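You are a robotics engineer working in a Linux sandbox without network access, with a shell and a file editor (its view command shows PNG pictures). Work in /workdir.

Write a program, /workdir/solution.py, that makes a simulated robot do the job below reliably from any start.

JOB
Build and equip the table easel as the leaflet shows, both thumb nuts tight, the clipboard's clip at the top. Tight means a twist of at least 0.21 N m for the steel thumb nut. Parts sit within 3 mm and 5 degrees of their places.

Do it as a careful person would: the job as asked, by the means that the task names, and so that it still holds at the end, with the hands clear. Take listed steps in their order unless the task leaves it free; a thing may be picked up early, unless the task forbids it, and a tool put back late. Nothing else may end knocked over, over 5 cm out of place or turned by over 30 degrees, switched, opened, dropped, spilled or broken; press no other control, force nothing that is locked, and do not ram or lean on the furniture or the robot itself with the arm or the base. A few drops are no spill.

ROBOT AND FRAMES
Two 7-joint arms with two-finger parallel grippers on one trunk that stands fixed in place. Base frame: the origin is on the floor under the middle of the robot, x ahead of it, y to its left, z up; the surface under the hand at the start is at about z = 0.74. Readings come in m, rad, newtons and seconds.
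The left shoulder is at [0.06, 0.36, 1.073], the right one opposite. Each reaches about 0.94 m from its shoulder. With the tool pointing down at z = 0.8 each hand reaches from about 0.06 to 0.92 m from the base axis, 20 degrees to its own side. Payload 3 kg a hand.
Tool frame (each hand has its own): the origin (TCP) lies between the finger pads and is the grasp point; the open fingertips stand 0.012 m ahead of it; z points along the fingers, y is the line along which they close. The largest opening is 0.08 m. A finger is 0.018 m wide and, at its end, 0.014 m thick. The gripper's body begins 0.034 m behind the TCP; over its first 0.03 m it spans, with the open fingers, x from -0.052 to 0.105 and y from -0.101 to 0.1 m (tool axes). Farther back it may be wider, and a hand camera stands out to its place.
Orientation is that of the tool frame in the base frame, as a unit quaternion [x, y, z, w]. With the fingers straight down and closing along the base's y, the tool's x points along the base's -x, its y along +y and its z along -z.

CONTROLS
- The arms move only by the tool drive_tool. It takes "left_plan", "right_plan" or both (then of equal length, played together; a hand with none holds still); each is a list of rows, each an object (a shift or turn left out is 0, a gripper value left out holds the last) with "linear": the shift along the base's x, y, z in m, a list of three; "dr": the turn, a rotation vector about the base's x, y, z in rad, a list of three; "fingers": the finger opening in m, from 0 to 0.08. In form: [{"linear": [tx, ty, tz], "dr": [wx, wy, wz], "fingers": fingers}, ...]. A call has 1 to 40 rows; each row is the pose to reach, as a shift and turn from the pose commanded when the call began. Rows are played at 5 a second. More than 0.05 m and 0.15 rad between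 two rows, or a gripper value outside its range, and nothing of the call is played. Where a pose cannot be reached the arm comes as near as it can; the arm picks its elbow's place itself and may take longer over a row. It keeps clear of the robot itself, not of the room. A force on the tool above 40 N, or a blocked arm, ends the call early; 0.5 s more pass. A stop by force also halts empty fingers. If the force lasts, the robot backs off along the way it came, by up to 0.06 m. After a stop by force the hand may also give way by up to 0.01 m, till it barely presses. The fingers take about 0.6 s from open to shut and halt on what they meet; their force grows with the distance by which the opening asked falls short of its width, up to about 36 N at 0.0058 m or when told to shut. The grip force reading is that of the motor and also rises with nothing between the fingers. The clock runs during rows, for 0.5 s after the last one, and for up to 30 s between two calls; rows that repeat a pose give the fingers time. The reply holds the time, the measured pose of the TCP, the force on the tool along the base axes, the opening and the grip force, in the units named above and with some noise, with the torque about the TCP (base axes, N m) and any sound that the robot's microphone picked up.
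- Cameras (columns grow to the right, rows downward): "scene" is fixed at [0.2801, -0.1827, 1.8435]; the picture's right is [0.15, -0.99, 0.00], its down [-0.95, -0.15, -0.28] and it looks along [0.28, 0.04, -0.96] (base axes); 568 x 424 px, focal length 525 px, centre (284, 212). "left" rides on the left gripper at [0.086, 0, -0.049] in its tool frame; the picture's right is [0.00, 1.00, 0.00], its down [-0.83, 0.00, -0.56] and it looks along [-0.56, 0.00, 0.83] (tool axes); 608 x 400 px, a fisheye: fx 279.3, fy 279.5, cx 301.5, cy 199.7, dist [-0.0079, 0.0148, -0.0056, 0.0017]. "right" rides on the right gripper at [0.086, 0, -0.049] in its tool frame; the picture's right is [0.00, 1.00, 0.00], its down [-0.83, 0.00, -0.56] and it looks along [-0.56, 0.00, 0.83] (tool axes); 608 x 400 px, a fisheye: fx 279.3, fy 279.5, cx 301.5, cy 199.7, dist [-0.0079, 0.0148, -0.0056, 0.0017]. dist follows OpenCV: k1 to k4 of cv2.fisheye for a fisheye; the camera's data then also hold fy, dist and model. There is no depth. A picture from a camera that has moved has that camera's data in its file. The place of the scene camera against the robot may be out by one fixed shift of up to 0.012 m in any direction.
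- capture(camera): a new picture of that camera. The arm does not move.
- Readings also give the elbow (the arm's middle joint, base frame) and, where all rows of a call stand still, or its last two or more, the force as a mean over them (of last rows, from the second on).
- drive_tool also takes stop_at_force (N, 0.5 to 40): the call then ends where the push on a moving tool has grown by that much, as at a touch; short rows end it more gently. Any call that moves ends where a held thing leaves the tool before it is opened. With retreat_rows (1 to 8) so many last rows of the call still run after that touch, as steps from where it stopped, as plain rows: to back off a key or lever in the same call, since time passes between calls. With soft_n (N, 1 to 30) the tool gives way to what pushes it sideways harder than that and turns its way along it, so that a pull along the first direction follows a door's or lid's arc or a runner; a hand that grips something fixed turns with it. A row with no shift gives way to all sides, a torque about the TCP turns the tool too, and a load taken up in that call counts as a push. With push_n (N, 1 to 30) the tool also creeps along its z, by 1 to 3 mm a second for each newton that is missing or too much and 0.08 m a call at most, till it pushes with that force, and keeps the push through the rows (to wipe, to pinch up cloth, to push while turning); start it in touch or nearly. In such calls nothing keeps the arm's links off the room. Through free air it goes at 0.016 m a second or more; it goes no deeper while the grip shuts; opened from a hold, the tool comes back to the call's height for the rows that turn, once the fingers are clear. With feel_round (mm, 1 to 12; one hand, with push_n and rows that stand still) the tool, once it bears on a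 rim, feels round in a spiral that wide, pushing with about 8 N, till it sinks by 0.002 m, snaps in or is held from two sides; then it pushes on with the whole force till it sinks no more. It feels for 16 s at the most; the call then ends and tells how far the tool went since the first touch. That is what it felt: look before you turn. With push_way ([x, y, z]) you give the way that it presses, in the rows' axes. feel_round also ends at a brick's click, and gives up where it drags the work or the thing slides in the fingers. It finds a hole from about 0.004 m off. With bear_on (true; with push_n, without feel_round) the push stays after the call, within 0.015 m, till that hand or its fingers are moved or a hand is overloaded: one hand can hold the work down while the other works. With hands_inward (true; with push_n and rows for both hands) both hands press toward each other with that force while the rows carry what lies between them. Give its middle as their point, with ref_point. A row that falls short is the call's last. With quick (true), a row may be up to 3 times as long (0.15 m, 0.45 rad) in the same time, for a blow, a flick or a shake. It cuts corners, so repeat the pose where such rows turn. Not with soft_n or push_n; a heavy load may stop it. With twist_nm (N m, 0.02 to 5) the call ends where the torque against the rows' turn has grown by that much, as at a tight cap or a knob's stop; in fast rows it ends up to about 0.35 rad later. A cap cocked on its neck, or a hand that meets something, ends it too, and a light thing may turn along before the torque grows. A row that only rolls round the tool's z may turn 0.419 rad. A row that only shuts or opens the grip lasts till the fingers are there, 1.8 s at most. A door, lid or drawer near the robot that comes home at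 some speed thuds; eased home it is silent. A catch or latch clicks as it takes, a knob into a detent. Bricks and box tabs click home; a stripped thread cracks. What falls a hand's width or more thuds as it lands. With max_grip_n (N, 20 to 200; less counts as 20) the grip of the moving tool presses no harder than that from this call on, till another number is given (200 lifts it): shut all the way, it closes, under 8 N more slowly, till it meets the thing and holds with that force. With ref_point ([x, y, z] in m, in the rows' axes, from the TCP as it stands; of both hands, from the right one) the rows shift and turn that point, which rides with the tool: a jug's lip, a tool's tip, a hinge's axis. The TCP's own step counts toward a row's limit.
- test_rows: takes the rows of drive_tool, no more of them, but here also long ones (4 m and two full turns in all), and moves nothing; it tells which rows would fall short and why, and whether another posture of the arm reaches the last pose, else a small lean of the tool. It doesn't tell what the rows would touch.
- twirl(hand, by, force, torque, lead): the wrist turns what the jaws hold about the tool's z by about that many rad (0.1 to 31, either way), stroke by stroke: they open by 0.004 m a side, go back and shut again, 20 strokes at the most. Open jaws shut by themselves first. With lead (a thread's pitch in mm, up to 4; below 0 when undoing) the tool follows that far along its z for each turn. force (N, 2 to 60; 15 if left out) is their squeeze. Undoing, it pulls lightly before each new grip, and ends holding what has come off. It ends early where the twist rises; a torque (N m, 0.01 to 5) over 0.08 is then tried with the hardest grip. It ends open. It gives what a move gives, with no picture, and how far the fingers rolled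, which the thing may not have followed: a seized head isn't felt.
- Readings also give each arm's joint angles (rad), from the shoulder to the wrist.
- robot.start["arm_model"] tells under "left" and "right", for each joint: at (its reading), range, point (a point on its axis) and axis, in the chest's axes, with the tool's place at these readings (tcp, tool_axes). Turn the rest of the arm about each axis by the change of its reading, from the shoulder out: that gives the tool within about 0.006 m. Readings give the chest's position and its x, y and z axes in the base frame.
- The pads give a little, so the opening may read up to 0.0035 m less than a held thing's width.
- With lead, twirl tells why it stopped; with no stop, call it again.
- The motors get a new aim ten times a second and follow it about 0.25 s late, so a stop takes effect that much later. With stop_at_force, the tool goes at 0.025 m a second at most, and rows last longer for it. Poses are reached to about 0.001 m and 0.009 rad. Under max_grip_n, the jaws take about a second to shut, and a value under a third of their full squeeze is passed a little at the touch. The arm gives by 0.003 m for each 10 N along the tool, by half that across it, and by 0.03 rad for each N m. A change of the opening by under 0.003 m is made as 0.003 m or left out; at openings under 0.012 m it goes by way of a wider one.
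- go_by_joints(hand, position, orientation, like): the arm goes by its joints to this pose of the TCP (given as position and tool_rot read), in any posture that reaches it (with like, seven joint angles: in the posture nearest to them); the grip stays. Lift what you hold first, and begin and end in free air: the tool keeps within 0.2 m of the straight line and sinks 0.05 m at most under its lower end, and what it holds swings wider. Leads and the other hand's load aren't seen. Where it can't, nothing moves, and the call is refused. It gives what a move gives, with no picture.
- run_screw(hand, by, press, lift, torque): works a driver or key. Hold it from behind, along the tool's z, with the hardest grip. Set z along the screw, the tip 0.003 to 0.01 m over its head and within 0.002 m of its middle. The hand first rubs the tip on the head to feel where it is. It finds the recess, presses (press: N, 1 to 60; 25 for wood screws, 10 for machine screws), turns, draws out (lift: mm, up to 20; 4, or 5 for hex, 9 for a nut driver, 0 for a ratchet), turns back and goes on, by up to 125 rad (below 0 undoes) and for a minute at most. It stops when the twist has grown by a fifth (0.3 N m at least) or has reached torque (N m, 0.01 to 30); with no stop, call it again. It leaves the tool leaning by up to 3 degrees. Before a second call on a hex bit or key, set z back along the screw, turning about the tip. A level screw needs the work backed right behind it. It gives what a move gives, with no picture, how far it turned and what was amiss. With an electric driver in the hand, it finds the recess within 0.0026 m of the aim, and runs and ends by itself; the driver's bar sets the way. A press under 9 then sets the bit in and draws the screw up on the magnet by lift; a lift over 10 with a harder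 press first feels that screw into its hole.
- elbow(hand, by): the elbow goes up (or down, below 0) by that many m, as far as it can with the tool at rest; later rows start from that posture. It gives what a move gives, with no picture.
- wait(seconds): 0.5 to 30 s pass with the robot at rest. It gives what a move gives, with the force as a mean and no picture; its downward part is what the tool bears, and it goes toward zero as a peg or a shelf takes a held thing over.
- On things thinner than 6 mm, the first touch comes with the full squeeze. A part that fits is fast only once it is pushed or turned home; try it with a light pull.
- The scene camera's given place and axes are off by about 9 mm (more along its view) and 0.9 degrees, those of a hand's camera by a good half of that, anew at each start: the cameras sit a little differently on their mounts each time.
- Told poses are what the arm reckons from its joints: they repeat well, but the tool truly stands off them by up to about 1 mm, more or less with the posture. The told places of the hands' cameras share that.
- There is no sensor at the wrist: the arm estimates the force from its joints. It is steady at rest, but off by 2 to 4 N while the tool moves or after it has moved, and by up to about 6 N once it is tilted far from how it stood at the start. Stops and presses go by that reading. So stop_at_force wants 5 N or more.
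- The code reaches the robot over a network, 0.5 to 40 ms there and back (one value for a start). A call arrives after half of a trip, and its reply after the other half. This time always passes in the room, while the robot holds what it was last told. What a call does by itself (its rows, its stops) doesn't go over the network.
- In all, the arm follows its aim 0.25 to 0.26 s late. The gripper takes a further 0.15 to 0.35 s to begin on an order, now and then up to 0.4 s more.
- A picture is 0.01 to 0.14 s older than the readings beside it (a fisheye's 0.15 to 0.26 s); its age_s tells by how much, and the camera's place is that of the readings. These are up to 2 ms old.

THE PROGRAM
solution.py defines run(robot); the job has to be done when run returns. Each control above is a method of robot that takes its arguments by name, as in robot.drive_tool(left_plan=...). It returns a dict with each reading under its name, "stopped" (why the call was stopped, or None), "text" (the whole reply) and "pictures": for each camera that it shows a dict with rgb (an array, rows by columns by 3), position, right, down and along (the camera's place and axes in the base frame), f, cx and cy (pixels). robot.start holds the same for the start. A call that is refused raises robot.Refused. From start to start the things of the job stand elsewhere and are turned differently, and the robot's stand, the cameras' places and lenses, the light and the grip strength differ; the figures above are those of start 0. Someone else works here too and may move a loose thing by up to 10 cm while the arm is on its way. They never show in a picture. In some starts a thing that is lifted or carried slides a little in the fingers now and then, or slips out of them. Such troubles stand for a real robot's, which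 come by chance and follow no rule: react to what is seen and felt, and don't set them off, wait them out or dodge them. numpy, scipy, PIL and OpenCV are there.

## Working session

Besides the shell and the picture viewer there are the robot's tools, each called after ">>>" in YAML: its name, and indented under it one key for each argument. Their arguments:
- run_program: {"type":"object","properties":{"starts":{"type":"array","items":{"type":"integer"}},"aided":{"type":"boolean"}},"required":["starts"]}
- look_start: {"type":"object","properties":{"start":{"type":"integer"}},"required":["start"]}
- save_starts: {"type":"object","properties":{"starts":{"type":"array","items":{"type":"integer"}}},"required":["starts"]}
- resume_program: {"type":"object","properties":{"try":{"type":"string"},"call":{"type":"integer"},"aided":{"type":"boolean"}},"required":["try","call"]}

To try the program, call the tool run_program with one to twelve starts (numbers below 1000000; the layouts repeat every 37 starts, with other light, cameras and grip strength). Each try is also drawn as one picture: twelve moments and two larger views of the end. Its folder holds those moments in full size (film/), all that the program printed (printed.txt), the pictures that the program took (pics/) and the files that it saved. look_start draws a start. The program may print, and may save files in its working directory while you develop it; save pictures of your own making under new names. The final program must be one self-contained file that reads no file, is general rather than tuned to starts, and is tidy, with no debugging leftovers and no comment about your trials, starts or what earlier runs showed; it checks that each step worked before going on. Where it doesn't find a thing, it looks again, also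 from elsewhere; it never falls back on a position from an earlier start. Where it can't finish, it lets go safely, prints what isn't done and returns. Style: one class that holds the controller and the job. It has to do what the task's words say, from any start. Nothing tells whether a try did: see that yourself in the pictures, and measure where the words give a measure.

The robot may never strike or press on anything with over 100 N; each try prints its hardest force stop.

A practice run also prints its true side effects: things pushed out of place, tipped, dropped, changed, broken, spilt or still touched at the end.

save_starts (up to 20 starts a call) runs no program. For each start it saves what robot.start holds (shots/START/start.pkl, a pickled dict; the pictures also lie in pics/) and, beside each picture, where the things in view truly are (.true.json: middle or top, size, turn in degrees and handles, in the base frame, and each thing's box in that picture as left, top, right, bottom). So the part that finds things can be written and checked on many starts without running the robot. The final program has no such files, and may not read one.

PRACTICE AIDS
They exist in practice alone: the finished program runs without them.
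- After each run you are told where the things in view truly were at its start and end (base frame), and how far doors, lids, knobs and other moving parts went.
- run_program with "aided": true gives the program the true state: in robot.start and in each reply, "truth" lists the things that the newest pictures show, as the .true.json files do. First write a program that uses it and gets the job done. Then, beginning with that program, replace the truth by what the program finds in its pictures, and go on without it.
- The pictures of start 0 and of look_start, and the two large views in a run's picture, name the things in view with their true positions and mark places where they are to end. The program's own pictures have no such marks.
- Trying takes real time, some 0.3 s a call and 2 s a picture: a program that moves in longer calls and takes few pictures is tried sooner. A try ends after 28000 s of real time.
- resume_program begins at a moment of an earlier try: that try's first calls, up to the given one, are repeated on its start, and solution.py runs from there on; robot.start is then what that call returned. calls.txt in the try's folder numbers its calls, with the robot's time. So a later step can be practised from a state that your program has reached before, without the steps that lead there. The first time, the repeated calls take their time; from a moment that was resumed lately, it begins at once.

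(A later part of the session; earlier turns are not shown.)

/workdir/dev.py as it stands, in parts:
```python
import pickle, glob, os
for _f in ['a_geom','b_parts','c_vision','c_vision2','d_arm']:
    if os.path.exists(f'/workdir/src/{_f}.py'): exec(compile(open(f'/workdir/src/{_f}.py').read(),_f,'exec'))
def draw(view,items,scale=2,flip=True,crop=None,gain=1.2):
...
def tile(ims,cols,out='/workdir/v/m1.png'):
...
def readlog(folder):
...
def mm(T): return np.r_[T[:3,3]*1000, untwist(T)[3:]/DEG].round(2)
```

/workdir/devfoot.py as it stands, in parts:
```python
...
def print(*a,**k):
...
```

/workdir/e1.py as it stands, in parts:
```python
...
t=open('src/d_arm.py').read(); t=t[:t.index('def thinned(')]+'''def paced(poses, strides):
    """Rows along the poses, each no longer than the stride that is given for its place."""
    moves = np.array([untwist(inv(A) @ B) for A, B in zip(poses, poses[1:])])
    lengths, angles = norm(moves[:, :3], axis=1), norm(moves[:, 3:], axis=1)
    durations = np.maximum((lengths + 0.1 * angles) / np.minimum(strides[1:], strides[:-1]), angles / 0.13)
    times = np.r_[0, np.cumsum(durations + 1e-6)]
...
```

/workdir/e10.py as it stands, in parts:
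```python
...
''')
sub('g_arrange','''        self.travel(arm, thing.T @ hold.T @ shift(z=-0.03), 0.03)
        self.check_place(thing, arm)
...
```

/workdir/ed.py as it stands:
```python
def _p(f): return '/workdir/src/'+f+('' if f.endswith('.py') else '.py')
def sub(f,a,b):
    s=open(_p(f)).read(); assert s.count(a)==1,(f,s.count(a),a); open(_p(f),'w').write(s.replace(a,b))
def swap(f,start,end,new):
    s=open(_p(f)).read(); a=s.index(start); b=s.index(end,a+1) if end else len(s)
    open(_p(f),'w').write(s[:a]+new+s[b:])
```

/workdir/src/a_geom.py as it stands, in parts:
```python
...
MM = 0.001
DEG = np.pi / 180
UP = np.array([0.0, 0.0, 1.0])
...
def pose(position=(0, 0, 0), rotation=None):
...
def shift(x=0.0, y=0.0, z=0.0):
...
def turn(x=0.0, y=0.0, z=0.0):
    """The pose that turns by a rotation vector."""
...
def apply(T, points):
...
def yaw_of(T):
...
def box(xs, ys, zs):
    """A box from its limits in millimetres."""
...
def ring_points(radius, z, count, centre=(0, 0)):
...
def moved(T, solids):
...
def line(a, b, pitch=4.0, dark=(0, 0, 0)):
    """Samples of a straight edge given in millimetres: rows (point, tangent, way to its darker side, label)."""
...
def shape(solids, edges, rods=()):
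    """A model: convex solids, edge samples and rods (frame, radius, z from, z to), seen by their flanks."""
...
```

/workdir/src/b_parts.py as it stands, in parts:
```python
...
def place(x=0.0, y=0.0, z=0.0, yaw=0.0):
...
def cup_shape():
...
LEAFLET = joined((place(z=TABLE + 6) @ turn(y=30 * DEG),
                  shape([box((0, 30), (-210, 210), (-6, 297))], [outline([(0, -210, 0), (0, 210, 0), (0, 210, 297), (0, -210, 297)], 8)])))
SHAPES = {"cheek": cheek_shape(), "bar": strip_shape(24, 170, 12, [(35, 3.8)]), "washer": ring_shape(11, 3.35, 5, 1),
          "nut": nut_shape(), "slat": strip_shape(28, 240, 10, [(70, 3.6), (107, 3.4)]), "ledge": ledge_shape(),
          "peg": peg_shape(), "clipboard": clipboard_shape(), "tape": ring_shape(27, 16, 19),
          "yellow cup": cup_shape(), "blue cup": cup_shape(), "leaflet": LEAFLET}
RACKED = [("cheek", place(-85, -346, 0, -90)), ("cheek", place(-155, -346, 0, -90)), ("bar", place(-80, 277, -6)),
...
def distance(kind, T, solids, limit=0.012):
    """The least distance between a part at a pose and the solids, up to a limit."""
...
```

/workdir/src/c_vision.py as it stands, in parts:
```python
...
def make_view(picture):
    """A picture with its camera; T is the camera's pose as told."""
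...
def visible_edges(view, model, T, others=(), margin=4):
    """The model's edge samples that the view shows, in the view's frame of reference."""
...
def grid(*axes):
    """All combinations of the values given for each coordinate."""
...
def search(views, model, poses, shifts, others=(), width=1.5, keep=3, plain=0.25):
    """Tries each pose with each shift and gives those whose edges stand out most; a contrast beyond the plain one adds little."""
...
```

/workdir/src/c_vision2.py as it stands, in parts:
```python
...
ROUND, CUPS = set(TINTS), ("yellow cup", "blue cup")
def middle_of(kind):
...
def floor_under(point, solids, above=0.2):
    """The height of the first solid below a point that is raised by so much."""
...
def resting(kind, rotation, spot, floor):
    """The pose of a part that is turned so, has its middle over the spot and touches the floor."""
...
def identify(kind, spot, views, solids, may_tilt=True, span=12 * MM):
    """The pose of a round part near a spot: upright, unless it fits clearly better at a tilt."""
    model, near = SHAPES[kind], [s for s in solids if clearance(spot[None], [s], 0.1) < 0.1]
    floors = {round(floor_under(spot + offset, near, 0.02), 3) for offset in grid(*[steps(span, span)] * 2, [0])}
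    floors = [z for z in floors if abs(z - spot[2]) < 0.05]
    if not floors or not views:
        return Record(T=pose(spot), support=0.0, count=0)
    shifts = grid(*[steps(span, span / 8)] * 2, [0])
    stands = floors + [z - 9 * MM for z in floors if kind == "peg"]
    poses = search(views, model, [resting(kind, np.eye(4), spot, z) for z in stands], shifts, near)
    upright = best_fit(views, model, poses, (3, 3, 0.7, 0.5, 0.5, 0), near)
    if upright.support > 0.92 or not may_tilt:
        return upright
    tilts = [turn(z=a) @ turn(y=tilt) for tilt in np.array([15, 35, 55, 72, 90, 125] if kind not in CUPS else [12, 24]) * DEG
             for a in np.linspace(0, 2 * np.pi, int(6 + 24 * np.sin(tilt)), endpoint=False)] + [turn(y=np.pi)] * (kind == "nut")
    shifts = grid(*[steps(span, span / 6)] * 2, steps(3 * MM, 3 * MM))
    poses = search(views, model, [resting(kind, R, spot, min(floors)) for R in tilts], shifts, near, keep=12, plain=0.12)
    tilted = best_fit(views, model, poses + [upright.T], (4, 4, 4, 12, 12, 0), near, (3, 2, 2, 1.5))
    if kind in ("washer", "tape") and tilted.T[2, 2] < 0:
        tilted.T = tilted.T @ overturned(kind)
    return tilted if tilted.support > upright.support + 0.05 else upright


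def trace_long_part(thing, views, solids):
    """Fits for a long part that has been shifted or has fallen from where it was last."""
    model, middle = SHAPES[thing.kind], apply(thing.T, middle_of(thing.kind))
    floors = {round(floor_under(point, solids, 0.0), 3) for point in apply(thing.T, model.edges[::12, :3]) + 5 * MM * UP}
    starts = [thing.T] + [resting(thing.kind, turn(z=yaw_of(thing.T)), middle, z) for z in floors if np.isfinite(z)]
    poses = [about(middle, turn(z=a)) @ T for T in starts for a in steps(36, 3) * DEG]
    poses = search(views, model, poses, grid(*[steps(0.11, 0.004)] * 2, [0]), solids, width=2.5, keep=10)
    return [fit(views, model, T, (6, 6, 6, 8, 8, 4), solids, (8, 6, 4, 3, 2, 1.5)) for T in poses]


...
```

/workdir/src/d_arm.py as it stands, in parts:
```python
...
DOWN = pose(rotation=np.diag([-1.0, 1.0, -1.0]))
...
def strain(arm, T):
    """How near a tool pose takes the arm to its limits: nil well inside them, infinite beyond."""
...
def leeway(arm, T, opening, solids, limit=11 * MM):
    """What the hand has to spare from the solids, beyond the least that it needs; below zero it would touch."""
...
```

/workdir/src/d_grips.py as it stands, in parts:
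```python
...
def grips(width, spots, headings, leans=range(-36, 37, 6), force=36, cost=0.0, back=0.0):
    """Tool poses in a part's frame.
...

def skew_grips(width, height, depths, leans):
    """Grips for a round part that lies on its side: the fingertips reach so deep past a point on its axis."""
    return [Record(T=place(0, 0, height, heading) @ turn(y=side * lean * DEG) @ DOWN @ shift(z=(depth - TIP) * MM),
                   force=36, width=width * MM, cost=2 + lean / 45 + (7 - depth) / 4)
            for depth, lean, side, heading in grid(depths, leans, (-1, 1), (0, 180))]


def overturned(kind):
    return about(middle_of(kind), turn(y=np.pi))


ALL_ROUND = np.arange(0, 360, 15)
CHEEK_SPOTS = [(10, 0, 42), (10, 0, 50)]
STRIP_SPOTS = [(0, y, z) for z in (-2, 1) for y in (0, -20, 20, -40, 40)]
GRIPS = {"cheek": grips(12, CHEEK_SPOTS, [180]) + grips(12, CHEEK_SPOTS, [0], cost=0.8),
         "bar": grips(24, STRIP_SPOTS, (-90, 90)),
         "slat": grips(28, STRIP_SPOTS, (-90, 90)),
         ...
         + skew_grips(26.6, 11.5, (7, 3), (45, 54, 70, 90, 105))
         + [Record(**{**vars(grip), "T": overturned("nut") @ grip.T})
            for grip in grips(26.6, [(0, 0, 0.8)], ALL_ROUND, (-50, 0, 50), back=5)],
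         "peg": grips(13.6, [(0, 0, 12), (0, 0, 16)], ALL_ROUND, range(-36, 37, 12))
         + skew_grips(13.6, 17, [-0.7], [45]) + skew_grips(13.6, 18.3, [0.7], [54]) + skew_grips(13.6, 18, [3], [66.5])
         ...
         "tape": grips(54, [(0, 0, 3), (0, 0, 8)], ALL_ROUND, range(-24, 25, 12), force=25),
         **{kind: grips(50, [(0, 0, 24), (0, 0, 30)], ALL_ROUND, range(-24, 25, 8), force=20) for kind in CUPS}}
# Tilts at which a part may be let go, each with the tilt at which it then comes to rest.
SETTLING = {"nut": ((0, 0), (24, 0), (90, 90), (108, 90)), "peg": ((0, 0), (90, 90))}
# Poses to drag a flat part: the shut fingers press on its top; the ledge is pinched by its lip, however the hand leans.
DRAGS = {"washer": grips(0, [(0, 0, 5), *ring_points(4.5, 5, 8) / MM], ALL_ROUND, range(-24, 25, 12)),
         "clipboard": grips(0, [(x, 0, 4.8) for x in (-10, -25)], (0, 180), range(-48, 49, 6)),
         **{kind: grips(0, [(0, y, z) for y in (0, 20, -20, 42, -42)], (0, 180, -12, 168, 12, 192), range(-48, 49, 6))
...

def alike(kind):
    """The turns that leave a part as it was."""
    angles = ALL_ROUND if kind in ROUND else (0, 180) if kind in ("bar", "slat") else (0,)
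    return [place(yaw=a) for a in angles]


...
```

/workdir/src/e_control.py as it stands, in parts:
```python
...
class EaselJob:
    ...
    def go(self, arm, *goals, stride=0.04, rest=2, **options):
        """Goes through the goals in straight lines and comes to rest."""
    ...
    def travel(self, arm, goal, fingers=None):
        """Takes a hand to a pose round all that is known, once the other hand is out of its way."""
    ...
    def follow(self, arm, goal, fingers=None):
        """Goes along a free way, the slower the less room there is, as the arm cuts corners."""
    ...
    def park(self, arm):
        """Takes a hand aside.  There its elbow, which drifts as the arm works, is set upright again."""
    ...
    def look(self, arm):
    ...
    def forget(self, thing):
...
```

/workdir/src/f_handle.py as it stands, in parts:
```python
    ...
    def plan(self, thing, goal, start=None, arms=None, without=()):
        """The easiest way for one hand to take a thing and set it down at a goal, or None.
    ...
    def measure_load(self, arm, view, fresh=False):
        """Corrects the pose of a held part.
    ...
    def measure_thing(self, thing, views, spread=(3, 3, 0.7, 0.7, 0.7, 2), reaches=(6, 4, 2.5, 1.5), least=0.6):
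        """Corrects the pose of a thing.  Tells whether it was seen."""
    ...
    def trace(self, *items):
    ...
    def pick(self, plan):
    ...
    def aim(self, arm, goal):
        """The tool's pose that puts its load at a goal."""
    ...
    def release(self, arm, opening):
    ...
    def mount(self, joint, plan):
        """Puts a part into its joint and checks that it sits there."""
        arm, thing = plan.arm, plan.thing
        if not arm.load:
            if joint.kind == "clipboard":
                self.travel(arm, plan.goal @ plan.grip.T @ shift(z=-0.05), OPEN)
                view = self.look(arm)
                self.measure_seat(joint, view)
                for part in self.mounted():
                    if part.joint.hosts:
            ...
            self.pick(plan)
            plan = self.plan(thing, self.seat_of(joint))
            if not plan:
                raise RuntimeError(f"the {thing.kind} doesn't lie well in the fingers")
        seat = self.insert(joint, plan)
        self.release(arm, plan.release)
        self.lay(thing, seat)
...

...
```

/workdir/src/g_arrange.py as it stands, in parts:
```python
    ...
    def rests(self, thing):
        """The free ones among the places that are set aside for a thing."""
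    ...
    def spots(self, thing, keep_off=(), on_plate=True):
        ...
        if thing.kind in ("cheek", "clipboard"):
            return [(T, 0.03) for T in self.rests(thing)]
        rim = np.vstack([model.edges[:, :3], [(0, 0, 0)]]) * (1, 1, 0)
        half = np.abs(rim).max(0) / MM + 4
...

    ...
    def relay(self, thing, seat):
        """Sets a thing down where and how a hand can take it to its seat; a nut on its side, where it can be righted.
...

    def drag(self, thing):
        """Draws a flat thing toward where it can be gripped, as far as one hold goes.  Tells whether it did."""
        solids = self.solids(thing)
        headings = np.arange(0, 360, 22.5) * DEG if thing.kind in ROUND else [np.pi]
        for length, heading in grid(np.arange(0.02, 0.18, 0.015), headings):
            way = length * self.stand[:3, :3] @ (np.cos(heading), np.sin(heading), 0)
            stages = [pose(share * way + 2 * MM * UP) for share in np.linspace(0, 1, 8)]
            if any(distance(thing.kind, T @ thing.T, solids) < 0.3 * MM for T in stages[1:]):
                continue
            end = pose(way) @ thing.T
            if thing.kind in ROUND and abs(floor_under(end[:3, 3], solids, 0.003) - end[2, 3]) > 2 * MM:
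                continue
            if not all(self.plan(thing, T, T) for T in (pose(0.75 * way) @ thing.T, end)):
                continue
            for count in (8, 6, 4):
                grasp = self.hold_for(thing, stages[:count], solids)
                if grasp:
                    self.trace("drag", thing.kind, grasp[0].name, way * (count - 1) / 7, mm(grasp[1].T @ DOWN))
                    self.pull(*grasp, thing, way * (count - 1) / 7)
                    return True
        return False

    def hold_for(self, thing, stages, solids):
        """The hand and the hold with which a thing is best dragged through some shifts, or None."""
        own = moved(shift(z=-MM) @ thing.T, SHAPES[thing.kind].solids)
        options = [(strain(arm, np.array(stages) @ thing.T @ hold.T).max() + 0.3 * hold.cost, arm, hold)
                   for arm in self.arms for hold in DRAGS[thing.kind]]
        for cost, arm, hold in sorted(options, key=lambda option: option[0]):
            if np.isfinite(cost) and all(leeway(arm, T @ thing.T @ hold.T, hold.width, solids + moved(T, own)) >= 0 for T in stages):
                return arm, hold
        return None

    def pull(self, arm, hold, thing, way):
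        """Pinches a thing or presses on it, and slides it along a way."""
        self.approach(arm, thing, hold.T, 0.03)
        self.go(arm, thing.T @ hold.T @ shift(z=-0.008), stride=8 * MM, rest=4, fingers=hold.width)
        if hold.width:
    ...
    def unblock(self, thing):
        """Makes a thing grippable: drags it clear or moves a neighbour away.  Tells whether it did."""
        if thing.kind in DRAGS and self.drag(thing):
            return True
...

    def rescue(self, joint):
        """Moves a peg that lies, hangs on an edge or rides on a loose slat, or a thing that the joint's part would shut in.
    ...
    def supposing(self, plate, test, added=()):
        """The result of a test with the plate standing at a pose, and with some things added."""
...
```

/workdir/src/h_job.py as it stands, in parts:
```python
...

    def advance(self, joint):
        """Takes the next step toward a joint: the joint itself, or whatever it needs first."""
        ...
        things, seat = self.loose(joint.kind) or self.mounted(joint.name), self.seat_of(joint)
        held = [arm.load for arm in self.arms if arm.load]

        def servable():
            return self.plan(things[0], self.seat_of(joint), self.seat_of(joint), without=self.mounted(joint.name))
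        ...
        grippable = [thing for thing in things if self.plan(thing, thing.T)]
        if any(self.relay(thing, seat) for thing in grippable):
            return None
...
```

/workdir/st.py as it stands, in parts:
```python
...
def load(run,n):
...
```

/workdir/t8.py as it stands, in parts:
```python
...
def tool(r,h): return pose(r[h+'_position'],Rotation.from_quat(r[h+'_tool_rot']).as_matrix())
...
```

```bash
cd /workdir && grep -n "capture" runs/031_start42/calls.txt | sed -n 25,45p | cut -c1-100; python sv.py 031_start42 64 66 68 74 raw s=1.2 2>&1 | tail -2; ls runs/031_start42/view_6* runs/031_start42/view_7*; cat dry.py | head -80
```

```text
61:61 138.4 s capture
66:66 154.9 s capture
68:68 161.7 s capture
70:70 163.3 s capture
72:72 164.7 s capture
74:74 166.7 s capture
76:76 173.3 s capture
78:78 175.7 s capture
80:80 178.0 s capture
83:83 186.8 s capture
85:85 189.2 s capture
88:88 196.0 s capture
90:90 199.5 s capture
93:93 219.0 s capture
95:95 222.2 s capture
97:97 225.8 s capture
99:99 228.5 s capture
101:101 231.7 s capture
103:103 234.1 s capture
107:107 244.8 s capture
109:109 248.7 s capture
                  ~~~~^^^^^^^^^^^^^^^^^^^^^^^^^^
FileNotFoundError: [Errno 2] No such file or directory: 'runs/031_start42/view_64.pkl'
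runs/031_start42/view_601.pkl
runs/031_start42/view_603.pkl
runs/031_start42/view_606.pkl
runs/031_start42/view_608.pkl
runs/031_start42/view_61.pkl
runs/031_start42/view_610.pkl
runs/031_start42/view_612.pkl
runs/031_start42/view_614.pkl
runs/031_start42/view_616.pkl
runs/031_start42/view_618.pkl
runs/031_start42/view_620.pkl
runs/031_start42/view_623.pkl
runs/031_start42/view_625.pkl
runs/031_start42/view_628.pkl
runs/031_start42/view_630.pkl
runs/031_start42/view_66.pkl
runs/031_start42/view_68.pkl
runs/031_start42/view_7.pkl
runs/031_start42/view_70.pkl
runs/031_start42/view_72.pkl
runs/031_start42/view_74.pkl
runs/031_start42/view_76.pkl
runs/031_start42/view_78.pkl
import sys,traceback
from fake import *
VERB='-v' in sys.argv
class Dry(EaselJob):
    def drive(s,arm,poses,fingers=None,**o):
        arm.joints=np.zeros(7)
        arm.parked=False
        for A,B in zip([arm.tool]+poses,poses):
            if norm((A-B)[:3,3])>0.0501 or norm(untwist(A@inv(B))[3:])>0.1501: s.log.append(f'BIGROW {sys._getframe(1).f_code.co_name} {mm(inv(A)@B)}')
        st=max(posture(arm,T).stretch for T in poses)
        if st>0.714: s.log.append(f'REACH {st:.3f} {sys._getframe(2).f_code.co_name}')
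        s.t+=len(poses)*0.2+0.6; arm.aimed=arm.tool=poses[-1]
        if fingers is not None: arm.opening=fingers or s.expect
        if arm.load: arm.load.T=arm.tool@arm.load.in_hand
    def pick(s,plan): s.expect=plan.grip.width; s.log.append(f'{plan.thing.kind[:4]}:{plan.arm.name[0]}') if VERB else 0; super().pick(plan); s.expect=0
    def look(s,arm): return Record(T=arm.tool@arm.mount,tool=arm.tool)
    def measure_easel(s,*a): s.set_plate(s.plate)
    def persist(s,a,b,c=2): super().persist(a,b,c+2)
    def measure_load(s,*a,**k): pass
    def measure_thing(s,*a): return True
    def ease_in(s,joint,arm,seat): s.go(arm,s.aim(arm,seat)); return True
    def find_missing(s):
        for t in s.lost: s.things.append(t); s.lay(t,s.rest)
        s.lost=[]
    def inspect(s): s.checked=True
    def trace(s,tag,*a):
        if tag in('shelve',): s.log.append(f'shelve {a[0]} {a[1][0]} {a[2][:3].round().astype(int)}'+(f' tilt {a[2][3:].round()}' if norm(a[2][3:5])>5 else '')); s.rest=a[4]
        if tag=='drag': s.log.append(f'drag {a[0]} {a[1][0]} {(a[2][:2]*1000).round()}')
        if tag=='handle': s.log.append(f'by {a[0][0]} {a[1][:3].round().astype(int)} {a[2]}')
        if tag=='DONE' and s.mounted(a[0]): pickle.dump({k:v for k,v in s.__dict__.items() if k!='robot'},open(f'/workdir/v/dry_{s.i}.pkl','wb'))
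        if tag=='way': s.log.append(f'PLATE {a[1][[0,1,5]]}')
        if tag=='stroke' and (a[1]<16 or VERB): s.log.append(f'stroke {a[0][0]} {a[1]}')
        if tag=='DONE' and VERB: print(f'  {a[0]} t={s.t:.0f} cpu={time.process_time()-s.c0:.0f}',s.log); s.log.clear()
def dry(i,resume=False):
    j=fake(i); j.__class__=Dry; j.log=[]; j.t=0; j.ready=True; j.expect=0; j.robot.Refused=KeyError; j.i=i
    if resume:
        j.__dict__.update(pickle.load(open(f'/workdir/v/dry_{i}.pkl','rb')))
        for t in j.things:
            if t.joint: t.joint=next(x for x in JOINTS if x.name==t.joint.name)
    j.c0=time.process_time(); return j
for i in map(int,[a for a in sys.argv[1:] if a.isdigit()]):
    j=dry(i,'-r' in sys.argv)
    print(i,mm(j.plate)[:2],flush=True)
    try: j.run()
    except Exception: traceback.print_exc()
    print(f'   t={j.t:.0f} cpu={time.process_time()-j.c0:.0f}','; '.join(j.log),flush=True)
```

```bash
cd /workdir && python sv.py 031_start42 61 66 68 74 raw s=1.1 2>&1 | tail -2; cat fake.py | head -60
```

```text
import glob,time,pickle
exec(compile('\n\n'.join(open(f).read().rstrip()+'\n' for f in sorted(glob.glob('/workdir/src/*.py'))),'all','exec'))
from tab import truth
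np.set_printoptions(precision=2,suppress=True,linewidth=200)
def mm(T): return np.r_[T[:3,3]*1000, untwist(T)[3:]/DEG].round(1)
NAMES={'washer':'washer','nut':'nut','peg':'peg','tape':'tape','yellow':'yellow cup','blue':'blue cup'}
def fake(i):
    st=pickle.load(open(f'/workdir/shots/{i}/start.pkl','rb'))
    j=EaselJob(Record(start=st)); T=truth(i); le=[t for t in T if 'ledge' in t['name']][0]
    j.stand=j.plate=pose(np.array(le['centre'])-[.105,.277,.008])
    j.things=[Record(kind=k,T=j.stand@A,seat=None, joint=None) for k,A in RACKED+[('leaflet',place(165,-70))]]
    for t in T:
        for k,kind in NAMES.items():
            if k in t['name']:
                c=np.array(t['centre']); l=apply(inv(j.stand),c)
                R=turn(y=-t['tilt']*DEG) if l[0]<-0.205 or t['tilt']>80 else turn(x=-t['tilt']*DEG)
                if kind=='peg' and t['tilt']>80: R=turn(y=np.pi/2)
                if kind=='nut' and i==9: R=turn(z=39*DEG)@R
                j.things.append(Record(kind=kind)); j.lay(j.things[-1],pose(c)@R@pose(-middle_of(kind)))
    return j
```

View /workdir/v/m1.png

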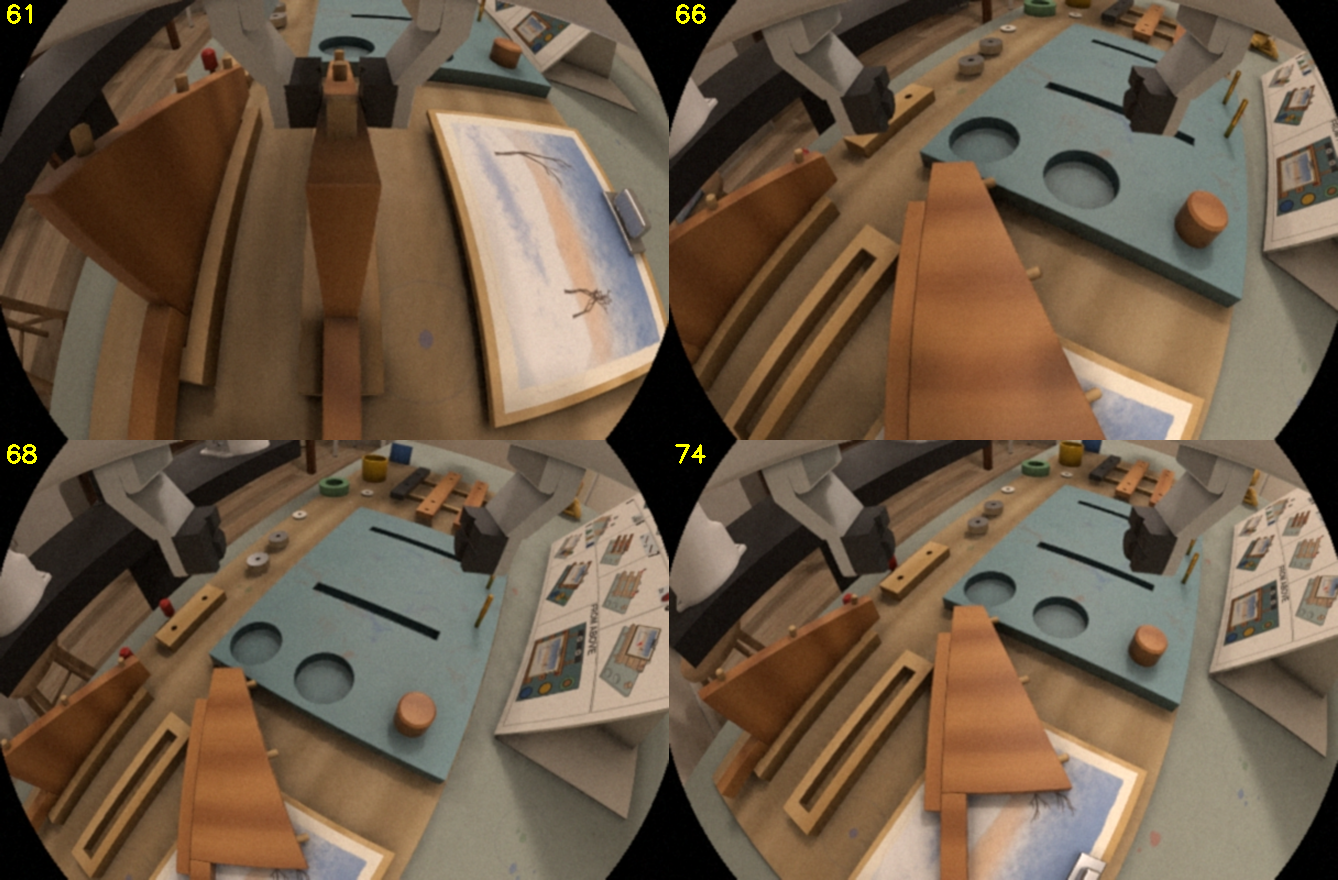

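```bash
cd /workdir && cat > e11.py <<'EOF'
from ed import *
# vision of lying cheeks
sub('c_vision2','''    starts = [thing.T] + [resting(thing.kind, turn(z=yaw_of(thing.T)), middle, z) for z in floors if np.isfinite(z)]
''','''    rolls = np.array([0, 90, -90] if thing.kind == "cheek" else [0]) * DEG
    starts = [thing.T] + [resting(thing.kind, turn(z=yaw_of(thing.T)) @ turn(x=roll), middle, z)
                          for z in floors if np.isfinite(z) for roll in rolls]
''')
# grips
sub('d_grips','''def overturned(kind):''','''def reframed(T, table):
    """Grips that are given in another frame."""
    return [Record(**{**vars(grip), "T": T @ grip.T}) for grip in table]


def overturned(kind):''')
sub('d_grips','''         + [Record(**{**vars(grip), "T": overturned("nut") @ grip.T})
            for grip in grips(26.6, [(0, 0, 0.8)], ALL_ROUND, (-50, 0, 50), back=5)],
''','''         + reframed(overturned("nut"), grips(26.6, [(0, 0, 0.8)], ALL_ROUND, (-50, 0, 50), back=5)),
''')
sub('d_grips','''GRIPS = {"cheek": grips(12, CHEEK_SPOTS, [180]) + grips(12, CHEEK_SPOTS, [0], cost=0.8),
''','''TAIL_GRIPS = grips(15.7, [(x, 0, z) for z in (-4.5, -2) for x in (0, 10)], (0, 180), range(-30, 31, 10), cost=1)
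GRIPS = {"cheek": grips(12, CHEEK_SPOTS, [180]) + grips(12, CHEEK_SPOTS, [0], cost=0.8)
         + [grip for roll in (-90, 90) for grip in reframed(place(100, 0, 7.85) @ turn(x=roll * DEG), TAIL_GRIPS)],
''')
sub('d_grips','''         **{kind: grips(50, [(0, 0, 24), (0, 0, 30)], ALL_ROUND, range(-24, 25, 8), force=20) for kind in CUPS}}
''','''         **{kind: grips(50, [(0, 0, 24), (0, 0, 30)], ALL_ROUND, range(-24, 25, 8), force=20)
            + skew_grips(50, 30, (10, 7), (45, 60, 90), force=25) for kind in CUPS}}
''')
sub('d_grips','def skew_grips(width, height, depths, leans):','def skew_grips(width, height, depths, leans, force=36):')
sub('d_grips','force=36, width=width * MM, cost=2 + lean / 45 + (7 - depth) / 4)','force=force, width=width * MM, cost=2 + lean / 45 + (7 - depth) / 4)')
sub('d_grips','''SETTLING = {"nut": ((0, 0), (24, 0), (90, 90), (108, 90)), "peg": ((0, 0), (90, 90))}
# Poses to drag a flat part: the shut fingers press on its top; the ledge is pinched by its lip, however the hand leans.
DRAGS = {"washer": grips(0, [(0, 0, 5), *ring_points(4.5, 5, 8) / MM], ALL_ROUND, range(-24, 25, 12)),
         "clipboard":''','''SETTLING = {"nut": ((0, 0), (24, 0), (90, 90), (108, 90)), "peg": ((0, 0), (90, 90)),
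            **{kind: ((0, 0), (24, 0), (90, 90)) for kind in CUPS}}
# Poses to drag a part: the shut fingers press on its top; the ledge is pinched by its lip, however the hand leans.
PRESSES = grips(0, [(0, 0, 0), *ring_points(4.5, 0, 8) / MM], ALL_ROUND, range(-24, 25, 12))
DRAGS = {"clipboard":''')
sub('d_grips','''def alike(kind):''','''def drags_for(thing):
    """The holds with which a thing can be dragged as it lies."""
    upright = thing.T[2, 2] > 0.5
    if thing.kind in ("washer", "nut") or thing.kind in ("peg", "cheek") and not upright:
        top = max(apply(thing.T, s.corners)[:, 2].max() for s in SHAPES[thing.kind].solids)
        return reframed(inv(thing.T) @ shift(*apply(thing.T, middle_of(thing.kind))[:2], top), PRESSES)
    return DRAGS.get(thing.kind, []) if upright else []


def alike(kind):''')
sub('c_vision2','if kind not in CUPS else [12, 24]) * DEG','if kind not in CUPS else [12, 24, 90]) * DEG')
swap('g_arrange','    def drag(self, thing):','    def pull(self',
'''    def drag(self, thing):
        """Draws a thing toward where it can be gripped, as far as one hold goes.  Tells whether it did.

        One that can roll is drawn along its axis rather.
        """
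        solids, holds, middle = self.solids(thing), drags_for(thing), apply(thing.T, middle_of(thing.kind))
        headings = [np.pi] if thing.kind in DRAGS else np.arange(0, 360, 22.5) * DEG
        rolls = thing.kind in ROUND and abs(thing.T[2, 2]) < 0.9
        for length, heading in grid(np.arange(0.02, 0.18, 0.015), headings) if holds else []:
            way = length * self.stand[:3, :3] @ (np.cos(heading), np.sin(heading), 0)
            stages = [pose(share * way + 2 * MM * UP) for share in np.linspace(0, 1, 8)]
            if rolls and abs(way @ thing.T[:3, 1]) > 0.025 or any(distance(thing.kind, T @ thing.T, solids) < 0.3 * MM for T in stages[1:]):
                continue
            if thing.kind in ROUND and abs(floor_under(middle + way, solids, 0) - floor_under(middle, solids, 0)) > 2 * MM:
                continue
            if not all(self.plan(thing, T, T) for T in (pose(share * way) @ thing.T for share in (0.75, 1))):
                continue
            for count in (8, 6, 4):
                grasp = self.hold_for(thing, holds, stages[:count], solids)
                if grasp:
                    self.trace("drag", thing.kind, grasp[0].name, way * (count - 1) / 7, mm(grasp[1].T @ DOWN))
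                    self.pull(*grasp, thing, way * (count - 1) / 7)
                    return True
        return False

    def hold_for(self, thing, holds, stages, solids):
        """The hand and the one of the holds with which a thing is best dragged through some shifts, or None."""
        own = moved(shift(z=-MM) @ thing.T, SHAPES[thing.kind].solids)
        options = [(strain(arm, np.array(stages) @ thing.T @ hold.T).max() + 0.3 * hold.cost, arm, hold)
                   for arm in self.arms for hold in holds]
        for cost, arm, hold in sorted(options, key=lambda option: option[0]):
            if np.isfinite(cost) and all(leeway(arm, T @ thing.T @ hold.T, hold.width, solids + moved(T, own)) >= 0 for T in stages):
                return arm, hold
        return None

''')
sub('g_arrange','''        if thing.kind in DRAGS and self.drag(thing):''','''        if self.drag(thing):''')
sub('g_arrange','''            return [(T, 0.03) for T in self.rests(thing)]
''','''            return [(T, 0.03) for T in self.rests(thing)] + [(thing.origin, 0.0) for arm in self.arms if arm.load is thing]
''')
sub('g_arrange','''            if not plan:
                return self.relay(peg, rest)
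''','''            if not plan:
                return self.relay(peg, rest) if self.plan(peg, peg.T) else self.unblock(peg)
''')
sub('g_arrange','''    def rescue(self, joint):''','''    def right_cheek(self, cheek, seat):
        """Has one hand lift a lying cheek by its tail and tilt it, so that the other can take its faces.  Tells whether it did."""
        options = []
        for giver, taker in (self.arms, self.arms[::-1]):
            for x, y, slew, flip in grid((0.48, 0.58), (-0.1, 0, 0.1), (-0.4, 0, 0.4), (0, np.pi)):
                meeting = shift(x, y, self.stand[2, 3] + 0.18) @ turn(z=slew) @ turn(x=giver.side * 45 * DEG) @ turn(z=flip)
                give = self.plan(cheek, meeting, arms=[giver])
                for toll, goal in enumerate([seat] + self.rests(cheek)[:1]) if give else []:
                    hand = Record(kind="hand", T=meeting @ give.grip.T, seat=None, joint=None)
                    take = self.supposing(self.plate, lambda: self.plan(cheek, goal, meeting, [taker]), [hand])
                    if take:
                        options.append((give.cost + take.cost + 2 * toll + abs(y) + abs(slew) / 4, give, take))
        if options:
            self.hand_over(*min(options, key=lambda option: option[0])[1:])
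        return bool(options)

    def hand_over(self, give, take):
        """Picks a thing with one hand and passes it to the other; the hand that is left empty goes aside."""
        giver, taker, thing = give.arm, take.arm, give.thing
        self.trace("handover", giver.name, mm(give.goal), mm(give.grip.T @ DOWN), mm(take.grip.T @ DOWN))
        self.pick(give)
        self.travel(giver, self.aim(giver, give.goal))
        self.measure_load(giver, self.look(giver))
        self.follow(taker, thing.T @ take.grip.T @ shift(z=-0.08), take.jaws)
        self.go(taker, thing.T @ take.grip.T @ shift(z=-0.04), stride=0.01, rest=3)
        seen = self.measure_thing(thing, [self.look(taker)], (3, 3, 2, 2, 2, 2), least=0.5)
        thing.in_hand = inv(giver.tool) @ thing.T
        leaver = giver if seen and self.grasp(take) else taker
        self.release(leaver, 0.03)
        self.go(leaver, leaver.tool @ shift(z=-0.04), stride=0.015)
        self.park(leaver)
        if leaver is taker:
            raise RuntimeError(f"the {thing.kind} wasn't taken over")
        self.measure_load(taker, self.look(taker), fresh=True)

    def rescue(self, joint):''')
sub('b_parts','''          "yellow cup": cup_shape(), "blue cup": cup_shape(), "leaflet": LEAFLET}''','''          "yellow cup": cup_shape(), "blue cup": cup_shape(), "leaflet": LEAFLET, "hand": HAND}''')
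sub('b_parts','''SHAPES = {"cheek"''','''# A hand's body and camera in its tool frame, with the room that the other hand should leave round them.
HAND = shape([box((-48, 48), (-120, 120), (-120, -20)), box((-67, 120), (-35, 35), (-200, -20))], [line((0, 0, -30), (0, 0, -20))])
SHAPES = {"cheek"''')
sub('h_job','''        held = [arm.load for arm in self.arms if arm.load]

''','''        things = [thing for thing in things if self.hampers(thing, seat)] or things
        held = [arm.load for arm in self.arms if arm.load]

''')
sub('h_job','''    def advance(self, joint):''','''    def hampers(self, thing, seat):
        """Whether a loose thing lies on the plate where it is in the way of another of its kind."""
        return thing.seat is not None and (thing.kind not in ROUND or norm((thing.T - seat)[:2, 3]) < 0.035)

    def advance(self, joint):''')
sub('h_job','''        if any(self.relay(thing, seat) for thing in grippable):''','''        if any(thing.kind == "cheek" and thing.T[2, 2] < 0.7 and self.right_cheek(thing, seat) or self.relay(thing, seat)
               for thing in grippable):''')
EOF
python e11.py; cat > t1.py <<'EOF'
from st import *
from dev import readlog, tile, draw
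f='runs/031_start42'; L=readlog(f)
j=load('031_start42',53)
def view(n):
    v=pickle.load(open(f'{f}/view_{n}.pkl','rb')); v.image=make_view(list(L[n][2]['pictures'].values())[0]).image; return v
for n in (61,): 
    v=view(n)
ch=min((t for t in j.things if t.kind=='cheek'),key=lambda t:norm(t.T[:3,3]-v.tool[:3,3]))
inh=inv(v.tool)@shift(z=0.018)@ch.T
r=L[62][2]; tool=pose(r['right_position'],Rotation.from_quat(r['right_tool_rot']).as_matrix())
ch.T=tool@inh; j.forget(ch); print(mm(inv(j.stand)@ch.T))
print([t for t in L[74][2]['truth'] if 'cheek' in t['name']])
for ns in ((66,),(74,),(66,74)):
    views=[view(n) for n in ns]; t0=time.process_time()
    fs=sorted(trace_long_part(ch,views,j.solids()),key=lambda f:-f.support)
    print(ns,'cpu',time.process_time()-t0)
    for x in fs[:4]: print('  ',round(x.support,2),round(x.count),mm(inv(j.stand)@x.T),apply(x.T,middle_of('cheek'))*1000)
pickle.dump(fs[0].T,open('v/lying42.pkl','wb'))
tile([draw(v,[(visible_edges(v,SHAPES['cheek'],fs[0].T,j.solids()),(0,255,0))],scale=1.2) for v in views],2)
EOF
python t1.py
```

```text
[ -52.6 -178.1   42.    -0.2    0.4  -54.4]
[{'name': 'easel cheek', 'centre': [0.678, -0.311, 0.77], 'size': [0.012, 0.22, 0.095], 'yaw': -16.0, 'tilt': 90, 'foot_top_z': [0.764, 0.777]}, {'name': 'easel cheek', 'centre': [0.52, -0.385, 0.802], 'size': [0.012, 0.22, 0.095], 'yaw': -180.0, 'tilt': 0, 'foot_top_z': [0.754, 0.849]}]
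(66,) cpu 10.679584785000001
   0.55 118 [  1.  -83.2   9.3   0.6   1.3 -81.5] [ 678.75 -121.61  809.55]
   0.54 115 [-10.1 -82.    8.4  -0.7   2.3 -84.6] [ 668.   -120.34  808.67]
   0.53 114 [ -0.9 -83.5   9.4  -0.1   1.9 -80.5] [ 677.61 -121.88  809.61]
   0.51 98 [  2.6 -97.   13.9   1.    0.9 -81.6] [ 680.07 -135.45  814.18]
(74,) cpu 10.917529511000001
   0.88 127 [ -34.6 -295.     4.9  -81.    45.6  -44.9] [ 678.29 -311.86  768.76]
   0.88 127 [ -34.6 -295.     4.9  -81.    45.6  -44.9] [ 678.29 -311.87  768.77]
   0.37 63 [ -46.6 -129.4   11.6   86.4  -63.1  -59.4] [ 596.56 -174.76  768.11]
   0.32 8 [ -40.5 -288.1   -2.9  -94.5   54.3  -37.9] [ 670.91 -305.31  750.44]
(66, 74) cpu 21.448156302999998
   0.4 60 [ -91.3 -222.2   -6.4   82.9  -61.3  -60. ] [ 551.8  -268.    752.57]
   0.34 48 [ -89.5 -247.   -10.9   78.6  -55.3  -62.3] [ 553.89 -293.9   752.19]
   0.31 59 [-103.2 -222.6  -13.5   71.7  -40.7  -45.7] [ 548.51 -278.47  757.28]
   0.29 63 [ -99.1 -217.    -3.5   87.   -48.5  -42.7] [ 551.93 -272.75  756.41]
```

```bash
cd /workdir && cat > slips.py <<'EOF'
import sys,glob,pickle,numpy as np,re
from dev import readlog
np.set_printoptions(precision=0,suppress=True,linewidth=200)
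for f in sorted(glob.glob('runs/0*')):
    if len(sys.argv)>1 and not any(f.startswith('runs/'+a) for a in sys.argv[1:]): continue
    try: tr=open(f+'/trace.txt').read()
    except Exception:
        try: tr=open(f+'/printed.txt').read()
        except Exception: continue
    if 'left the tool' not in tr and 'slipped' not in tr: continue
    kinds=re.findall(r'the (\w+ ?\w*) slipped',tr)
    L=readlog(f); k=0
    for i,(n,kw,r) in enumerate(L):
        if 'left the tool' in str(r.get('stopped')):
            arm='left' if 'left_plan' in kw else 'right'; rows=kw[arm+'_plan']
            prev=next(x[2] for x in L[i-1::-1] if 'left_position' in x[2]); p0=np.array(prev[arm+'_position'])
            g=next(x[2] for x in L[i-1::-1] if 'max_grip_n' in x[1])
            row=int(re.search(r'row (\d+)',r['stopped'])[1]) if 'row ' in r['stopped'] else -1
            kind=kinds[k] if k<len(kinds) else '?'; k+=1
            P=np.array([p0+x.get('linear',0) for x in rows]); end=np.array(r[arm+'_position'])
            print(f,i,kind,'row',row,'of',len(rows),'since grip %.1f'%(r['time_s']-g['time_s']),'dist %.0f'%(1000*np.linalg.norm(end-g[arm+'_position'])),'end',end*1000,'heard',r.get('heard'))
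            for x in L[i+1:i+40]:
                ts=[t for t in (x[2].get('truth') or []) if kind.split()[0] in t['name']] if x[2].get('pictures') else []
                if ts:
                    t=min(ts,key=lambda t:np.linalg.norm(P[:row+1,:2]-t['centre'][:2],axis=1).min()); d=np.linalg.norm(P[:,:2]-t['centre'][:2],axis=1)
                    print('     lands',np.array(t['centre'])*1000,'tilt',t['tilt'],'nearest row',d.argmin()+1,'off %.0f'%(1000*d.min()),'from end %.0f'%(1000*np.linalg.norm(end[:2]-t['centre'][:2])),'end row',np.linalg.norm(P-end,axis=1).argmin()+1); break
EOF
python slips.py
```

```text
runs/012_start26 9 ? row 19 of 35 since grip 7.0 dist 198 end [662. -61. 888.] heard None
runs/014_start26 8 ? row 12 of 26 since grip 7.1 dist 158 end [ 654. -101.  821.] heard None
runs/021_start4 14 ? row 13 of 21 since grip 9.1 dist 224 end [588. -84. 829.] heard None
runs/026_start9 273 nut row 4 of 40 since grip 9.2 dist 48 end [529. -81. 811.] heard None
     lands [512. -84. 757.] tilt 0 nearest row 1 off 3 from end 17 end row 4
runs/026_start9 289 nut row 23 of 39 since grip 11.7 dist 197 end [689. -55. 853.] heard None
     lands [674. -57. 773.] tilt 0 nearest row 21 off 1 from end 15 end row 23
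runs/026_start9 561 slat row 7 of 28 since grip 7.4 dist 116 end [699. 137. 866.] heard None
     lands [704. 155. 767.] tilt 2 nearest row 4 off 4 from end 19 end row 6
runs/027_start38 688 peg row 9 of 30 since grip 9.8 dist 66 end [ 638. -161.  835.] heard None
     lands [ 632. -165.  763.] tilt 0 nearest row 7 off 5 from end 7 end row 9
runs/028_start52 428 bar row 4 of 31 since grip 6.6 dist 57 end [669.  56. 794.] heard None
     lands [662.  75. 765.] tilt 0 nearest row 2 off 5 from end 20 end row 4
runs/028_start94 142 bar row 6 of 7 since grip 1.4 dist 18 end [596. 150. 786.] heard None
     lands [596. 150. 765.] tilt 0 nearest row 4 off 1 from end 0 end row 4
runs/028_start94 199 washer row 23 of 27 since grip 8.4 dist 174 end [593.  52. 783.] heard None
     lands [604.  58. 751.] tilt 0 nearest row 21 off 4 from end 13 end row 22
runs/031_start39 217 nut row 6 of 18 since grip 4.9 dist 80 end [681.  66. 834.] heard None
     lands [660.  86. 762.] tilt 90 nearest row 2 off 7 from end 29 end row 6
runs/031_start42 62 cheek row 34 of 40 since grip 13.7 dist 178 end [ 628. -214.  859.] heard None
     lands [ 678. -311.  770.] tilt 90 nearest row 22 off 70 from end 109 end row 33
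runs/031_start88 181 nut row 7 of 19 since grip 5.0 dist 61 end [ 666. -188.  800.] heard None
     lands [ 650. -198.  757.] tilt 0 nearest row 4 off 1 from end 19 end row 6
runs/031_start88 730 peg row 13 of 40 since grip 9.1 dist 120 end [ 696. -295.  824.] heard None
     lands [ 694. -295.  756.] tilt 90 nearest row 13 off 4 from end 2 end row 13
```

```bash
cd /workdir && sed -n '/^def sample/,/^def visible_edges/p' src/c_vision.py | head -40; sed -n '/^def skin_of/,/^def shape/p;/^def first_hit/,/^def hidden/p' src/a_geom.py; sed -n '/^def project/,/^def in_frame/p' src/c_vision.py; head -24 src/a_geom.py
```

```text
def sample(image, pixels):
    """The image's values at sub-pixel places."""
    flat = np.asarray(pixels, np.float32).reshape(-1, 2)
    padded = np.zeros((-(-len(flat) // 512) * 512 or 512, 2), np.float32)
    padded[:len(flat)] = flat
    values = cv2.remap(image, padded.reshape(-1, 512, 2), None, cv2.INTER_LINEAR)
    return values.reshape(-1, *image.shape[2:])[:len(flat)].reshape(*np.shape(pixels)[:-1], *image.shape[2:])


def visible_edges(view, model, T, others=(), margin=4):
def skin_of(solids, pitch=8 * MM):
    """Points spread over the solids' surfaces."""
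    points = []
    for s in solids:
        pairs = {pair for face in ConvexHull(s.corners).simplices for pair in itertools.combinations(sorted(face), 2)}
        for a, b in (s.corners[list(pair)] for pair in pairs):
            points += list(np.linspace(a, b, int(norm(b - a) / pitch) + 2))
    return np.unique(np.round(points, 4), axis=0)


def shape(solids, edges, rods=()):
def first_hit(eye, ways, solids, grow=0.0):
    """How far each ray from the eye goes till it meets one of the solids, grown by a margin, and which one."""
    depth, index = np.full(len(ways), np.inf), np.full(len(ways), -1)
    for i, s in enumerate(solids):
        towards = s.middle - eye
        near = np.flatnonzero(towards @ towards - np.maximum(ways @ towards, 0) ** 2 < (s.radius + 3 * MM) ** 2)
        if len(near):
            rate = s.faces[:, :3] @ ways[near].T
            rate[np.abs(rate) < 1e-12] = 1e-12
            t = (grow - s.faces[:, 3] - s.faces[:, :3] @ eye)[:, None] / rate
            enter = np.where(rate < 0, t, 0).max(0).clip(0)
            met = enter < np.minimum(np.where(rate > 0, t, np.inf).min(0), depth[near])
            depth[near[met]], index[near[met]] = enter[met], i
    return depth, index


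def hidden(eye, points, solids, grow):
def project(view, points):
    d = (np.asarray(points) - view.T[:3, 3]) @ view.T[:3, :3]
    if view.dist is None:
        return d[..., :2] / np.maximum(d[..., 2:], 1e-6) * view.f + view.c
    r = np.hypot(d[..., 0], d[..., 1]) + 1e-12
    theta = np.arctan2(r, d[..., 2])
    bent = theta * np.polyval([*view.dist[::-1], 1], np.minimum(theta, 1.5) ** 2)
    return d[..., :2] * (bent / r)[..., None] * view.f + view.c


def rays(view, pixels):
    m = (np.asarray(pixels, float) - view.c) / view.f
    if view.dist is None:
        d = np.concatenate([m, np.ones_like(m[..., :1])], -1)
    else:
        bent = theta = norm(m, axis=-1) + 1e-12
        for _ in range(5):
            theta = bent / np.polyval([*view.dist[::-1], 1], theta ** 2)
        d = np.concatenate([m * (np.sin(theta) / bent)[..., None], np.cos(theta)[..., None]], -1)
    return unit(d @ view.T[:3, :3].T)


def at_height(view, pixels, z):
    d = rays(view, pixels)
    return view.T[:3, 3] + d * ((z - view.T[2, 3]) / np.minimum(d[..., 2], -1e-6))[..., None]


def in_frame(view, pixels, margin=4):
"""Builds and equips the table easel of the leaflet.

Parts are located by fitting their edge models to the hand cameras' pictures.  Before each
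joint the held part and its seat are measured in the same picture, then the part is lowered
under a force limit and the result is checked.  Lengths are in metres, poses are 4 x 4 matrices.
"""
import contextlib
import itertools
from types import SimpleNamespace as Record

import cv2
import numpy as np
from numpy.linalg import inv, norm
from scipy import ndimage
from scipy.spatial import ConvexHull
from scipy.spatial.transform import Rotation

MM = 0.001
DEG = np.pi / 180
UP = np.array([0.0, 0.0, 1.0])
LABELS = itertools.count()


# ---------------------------------------------------------------- poses
```

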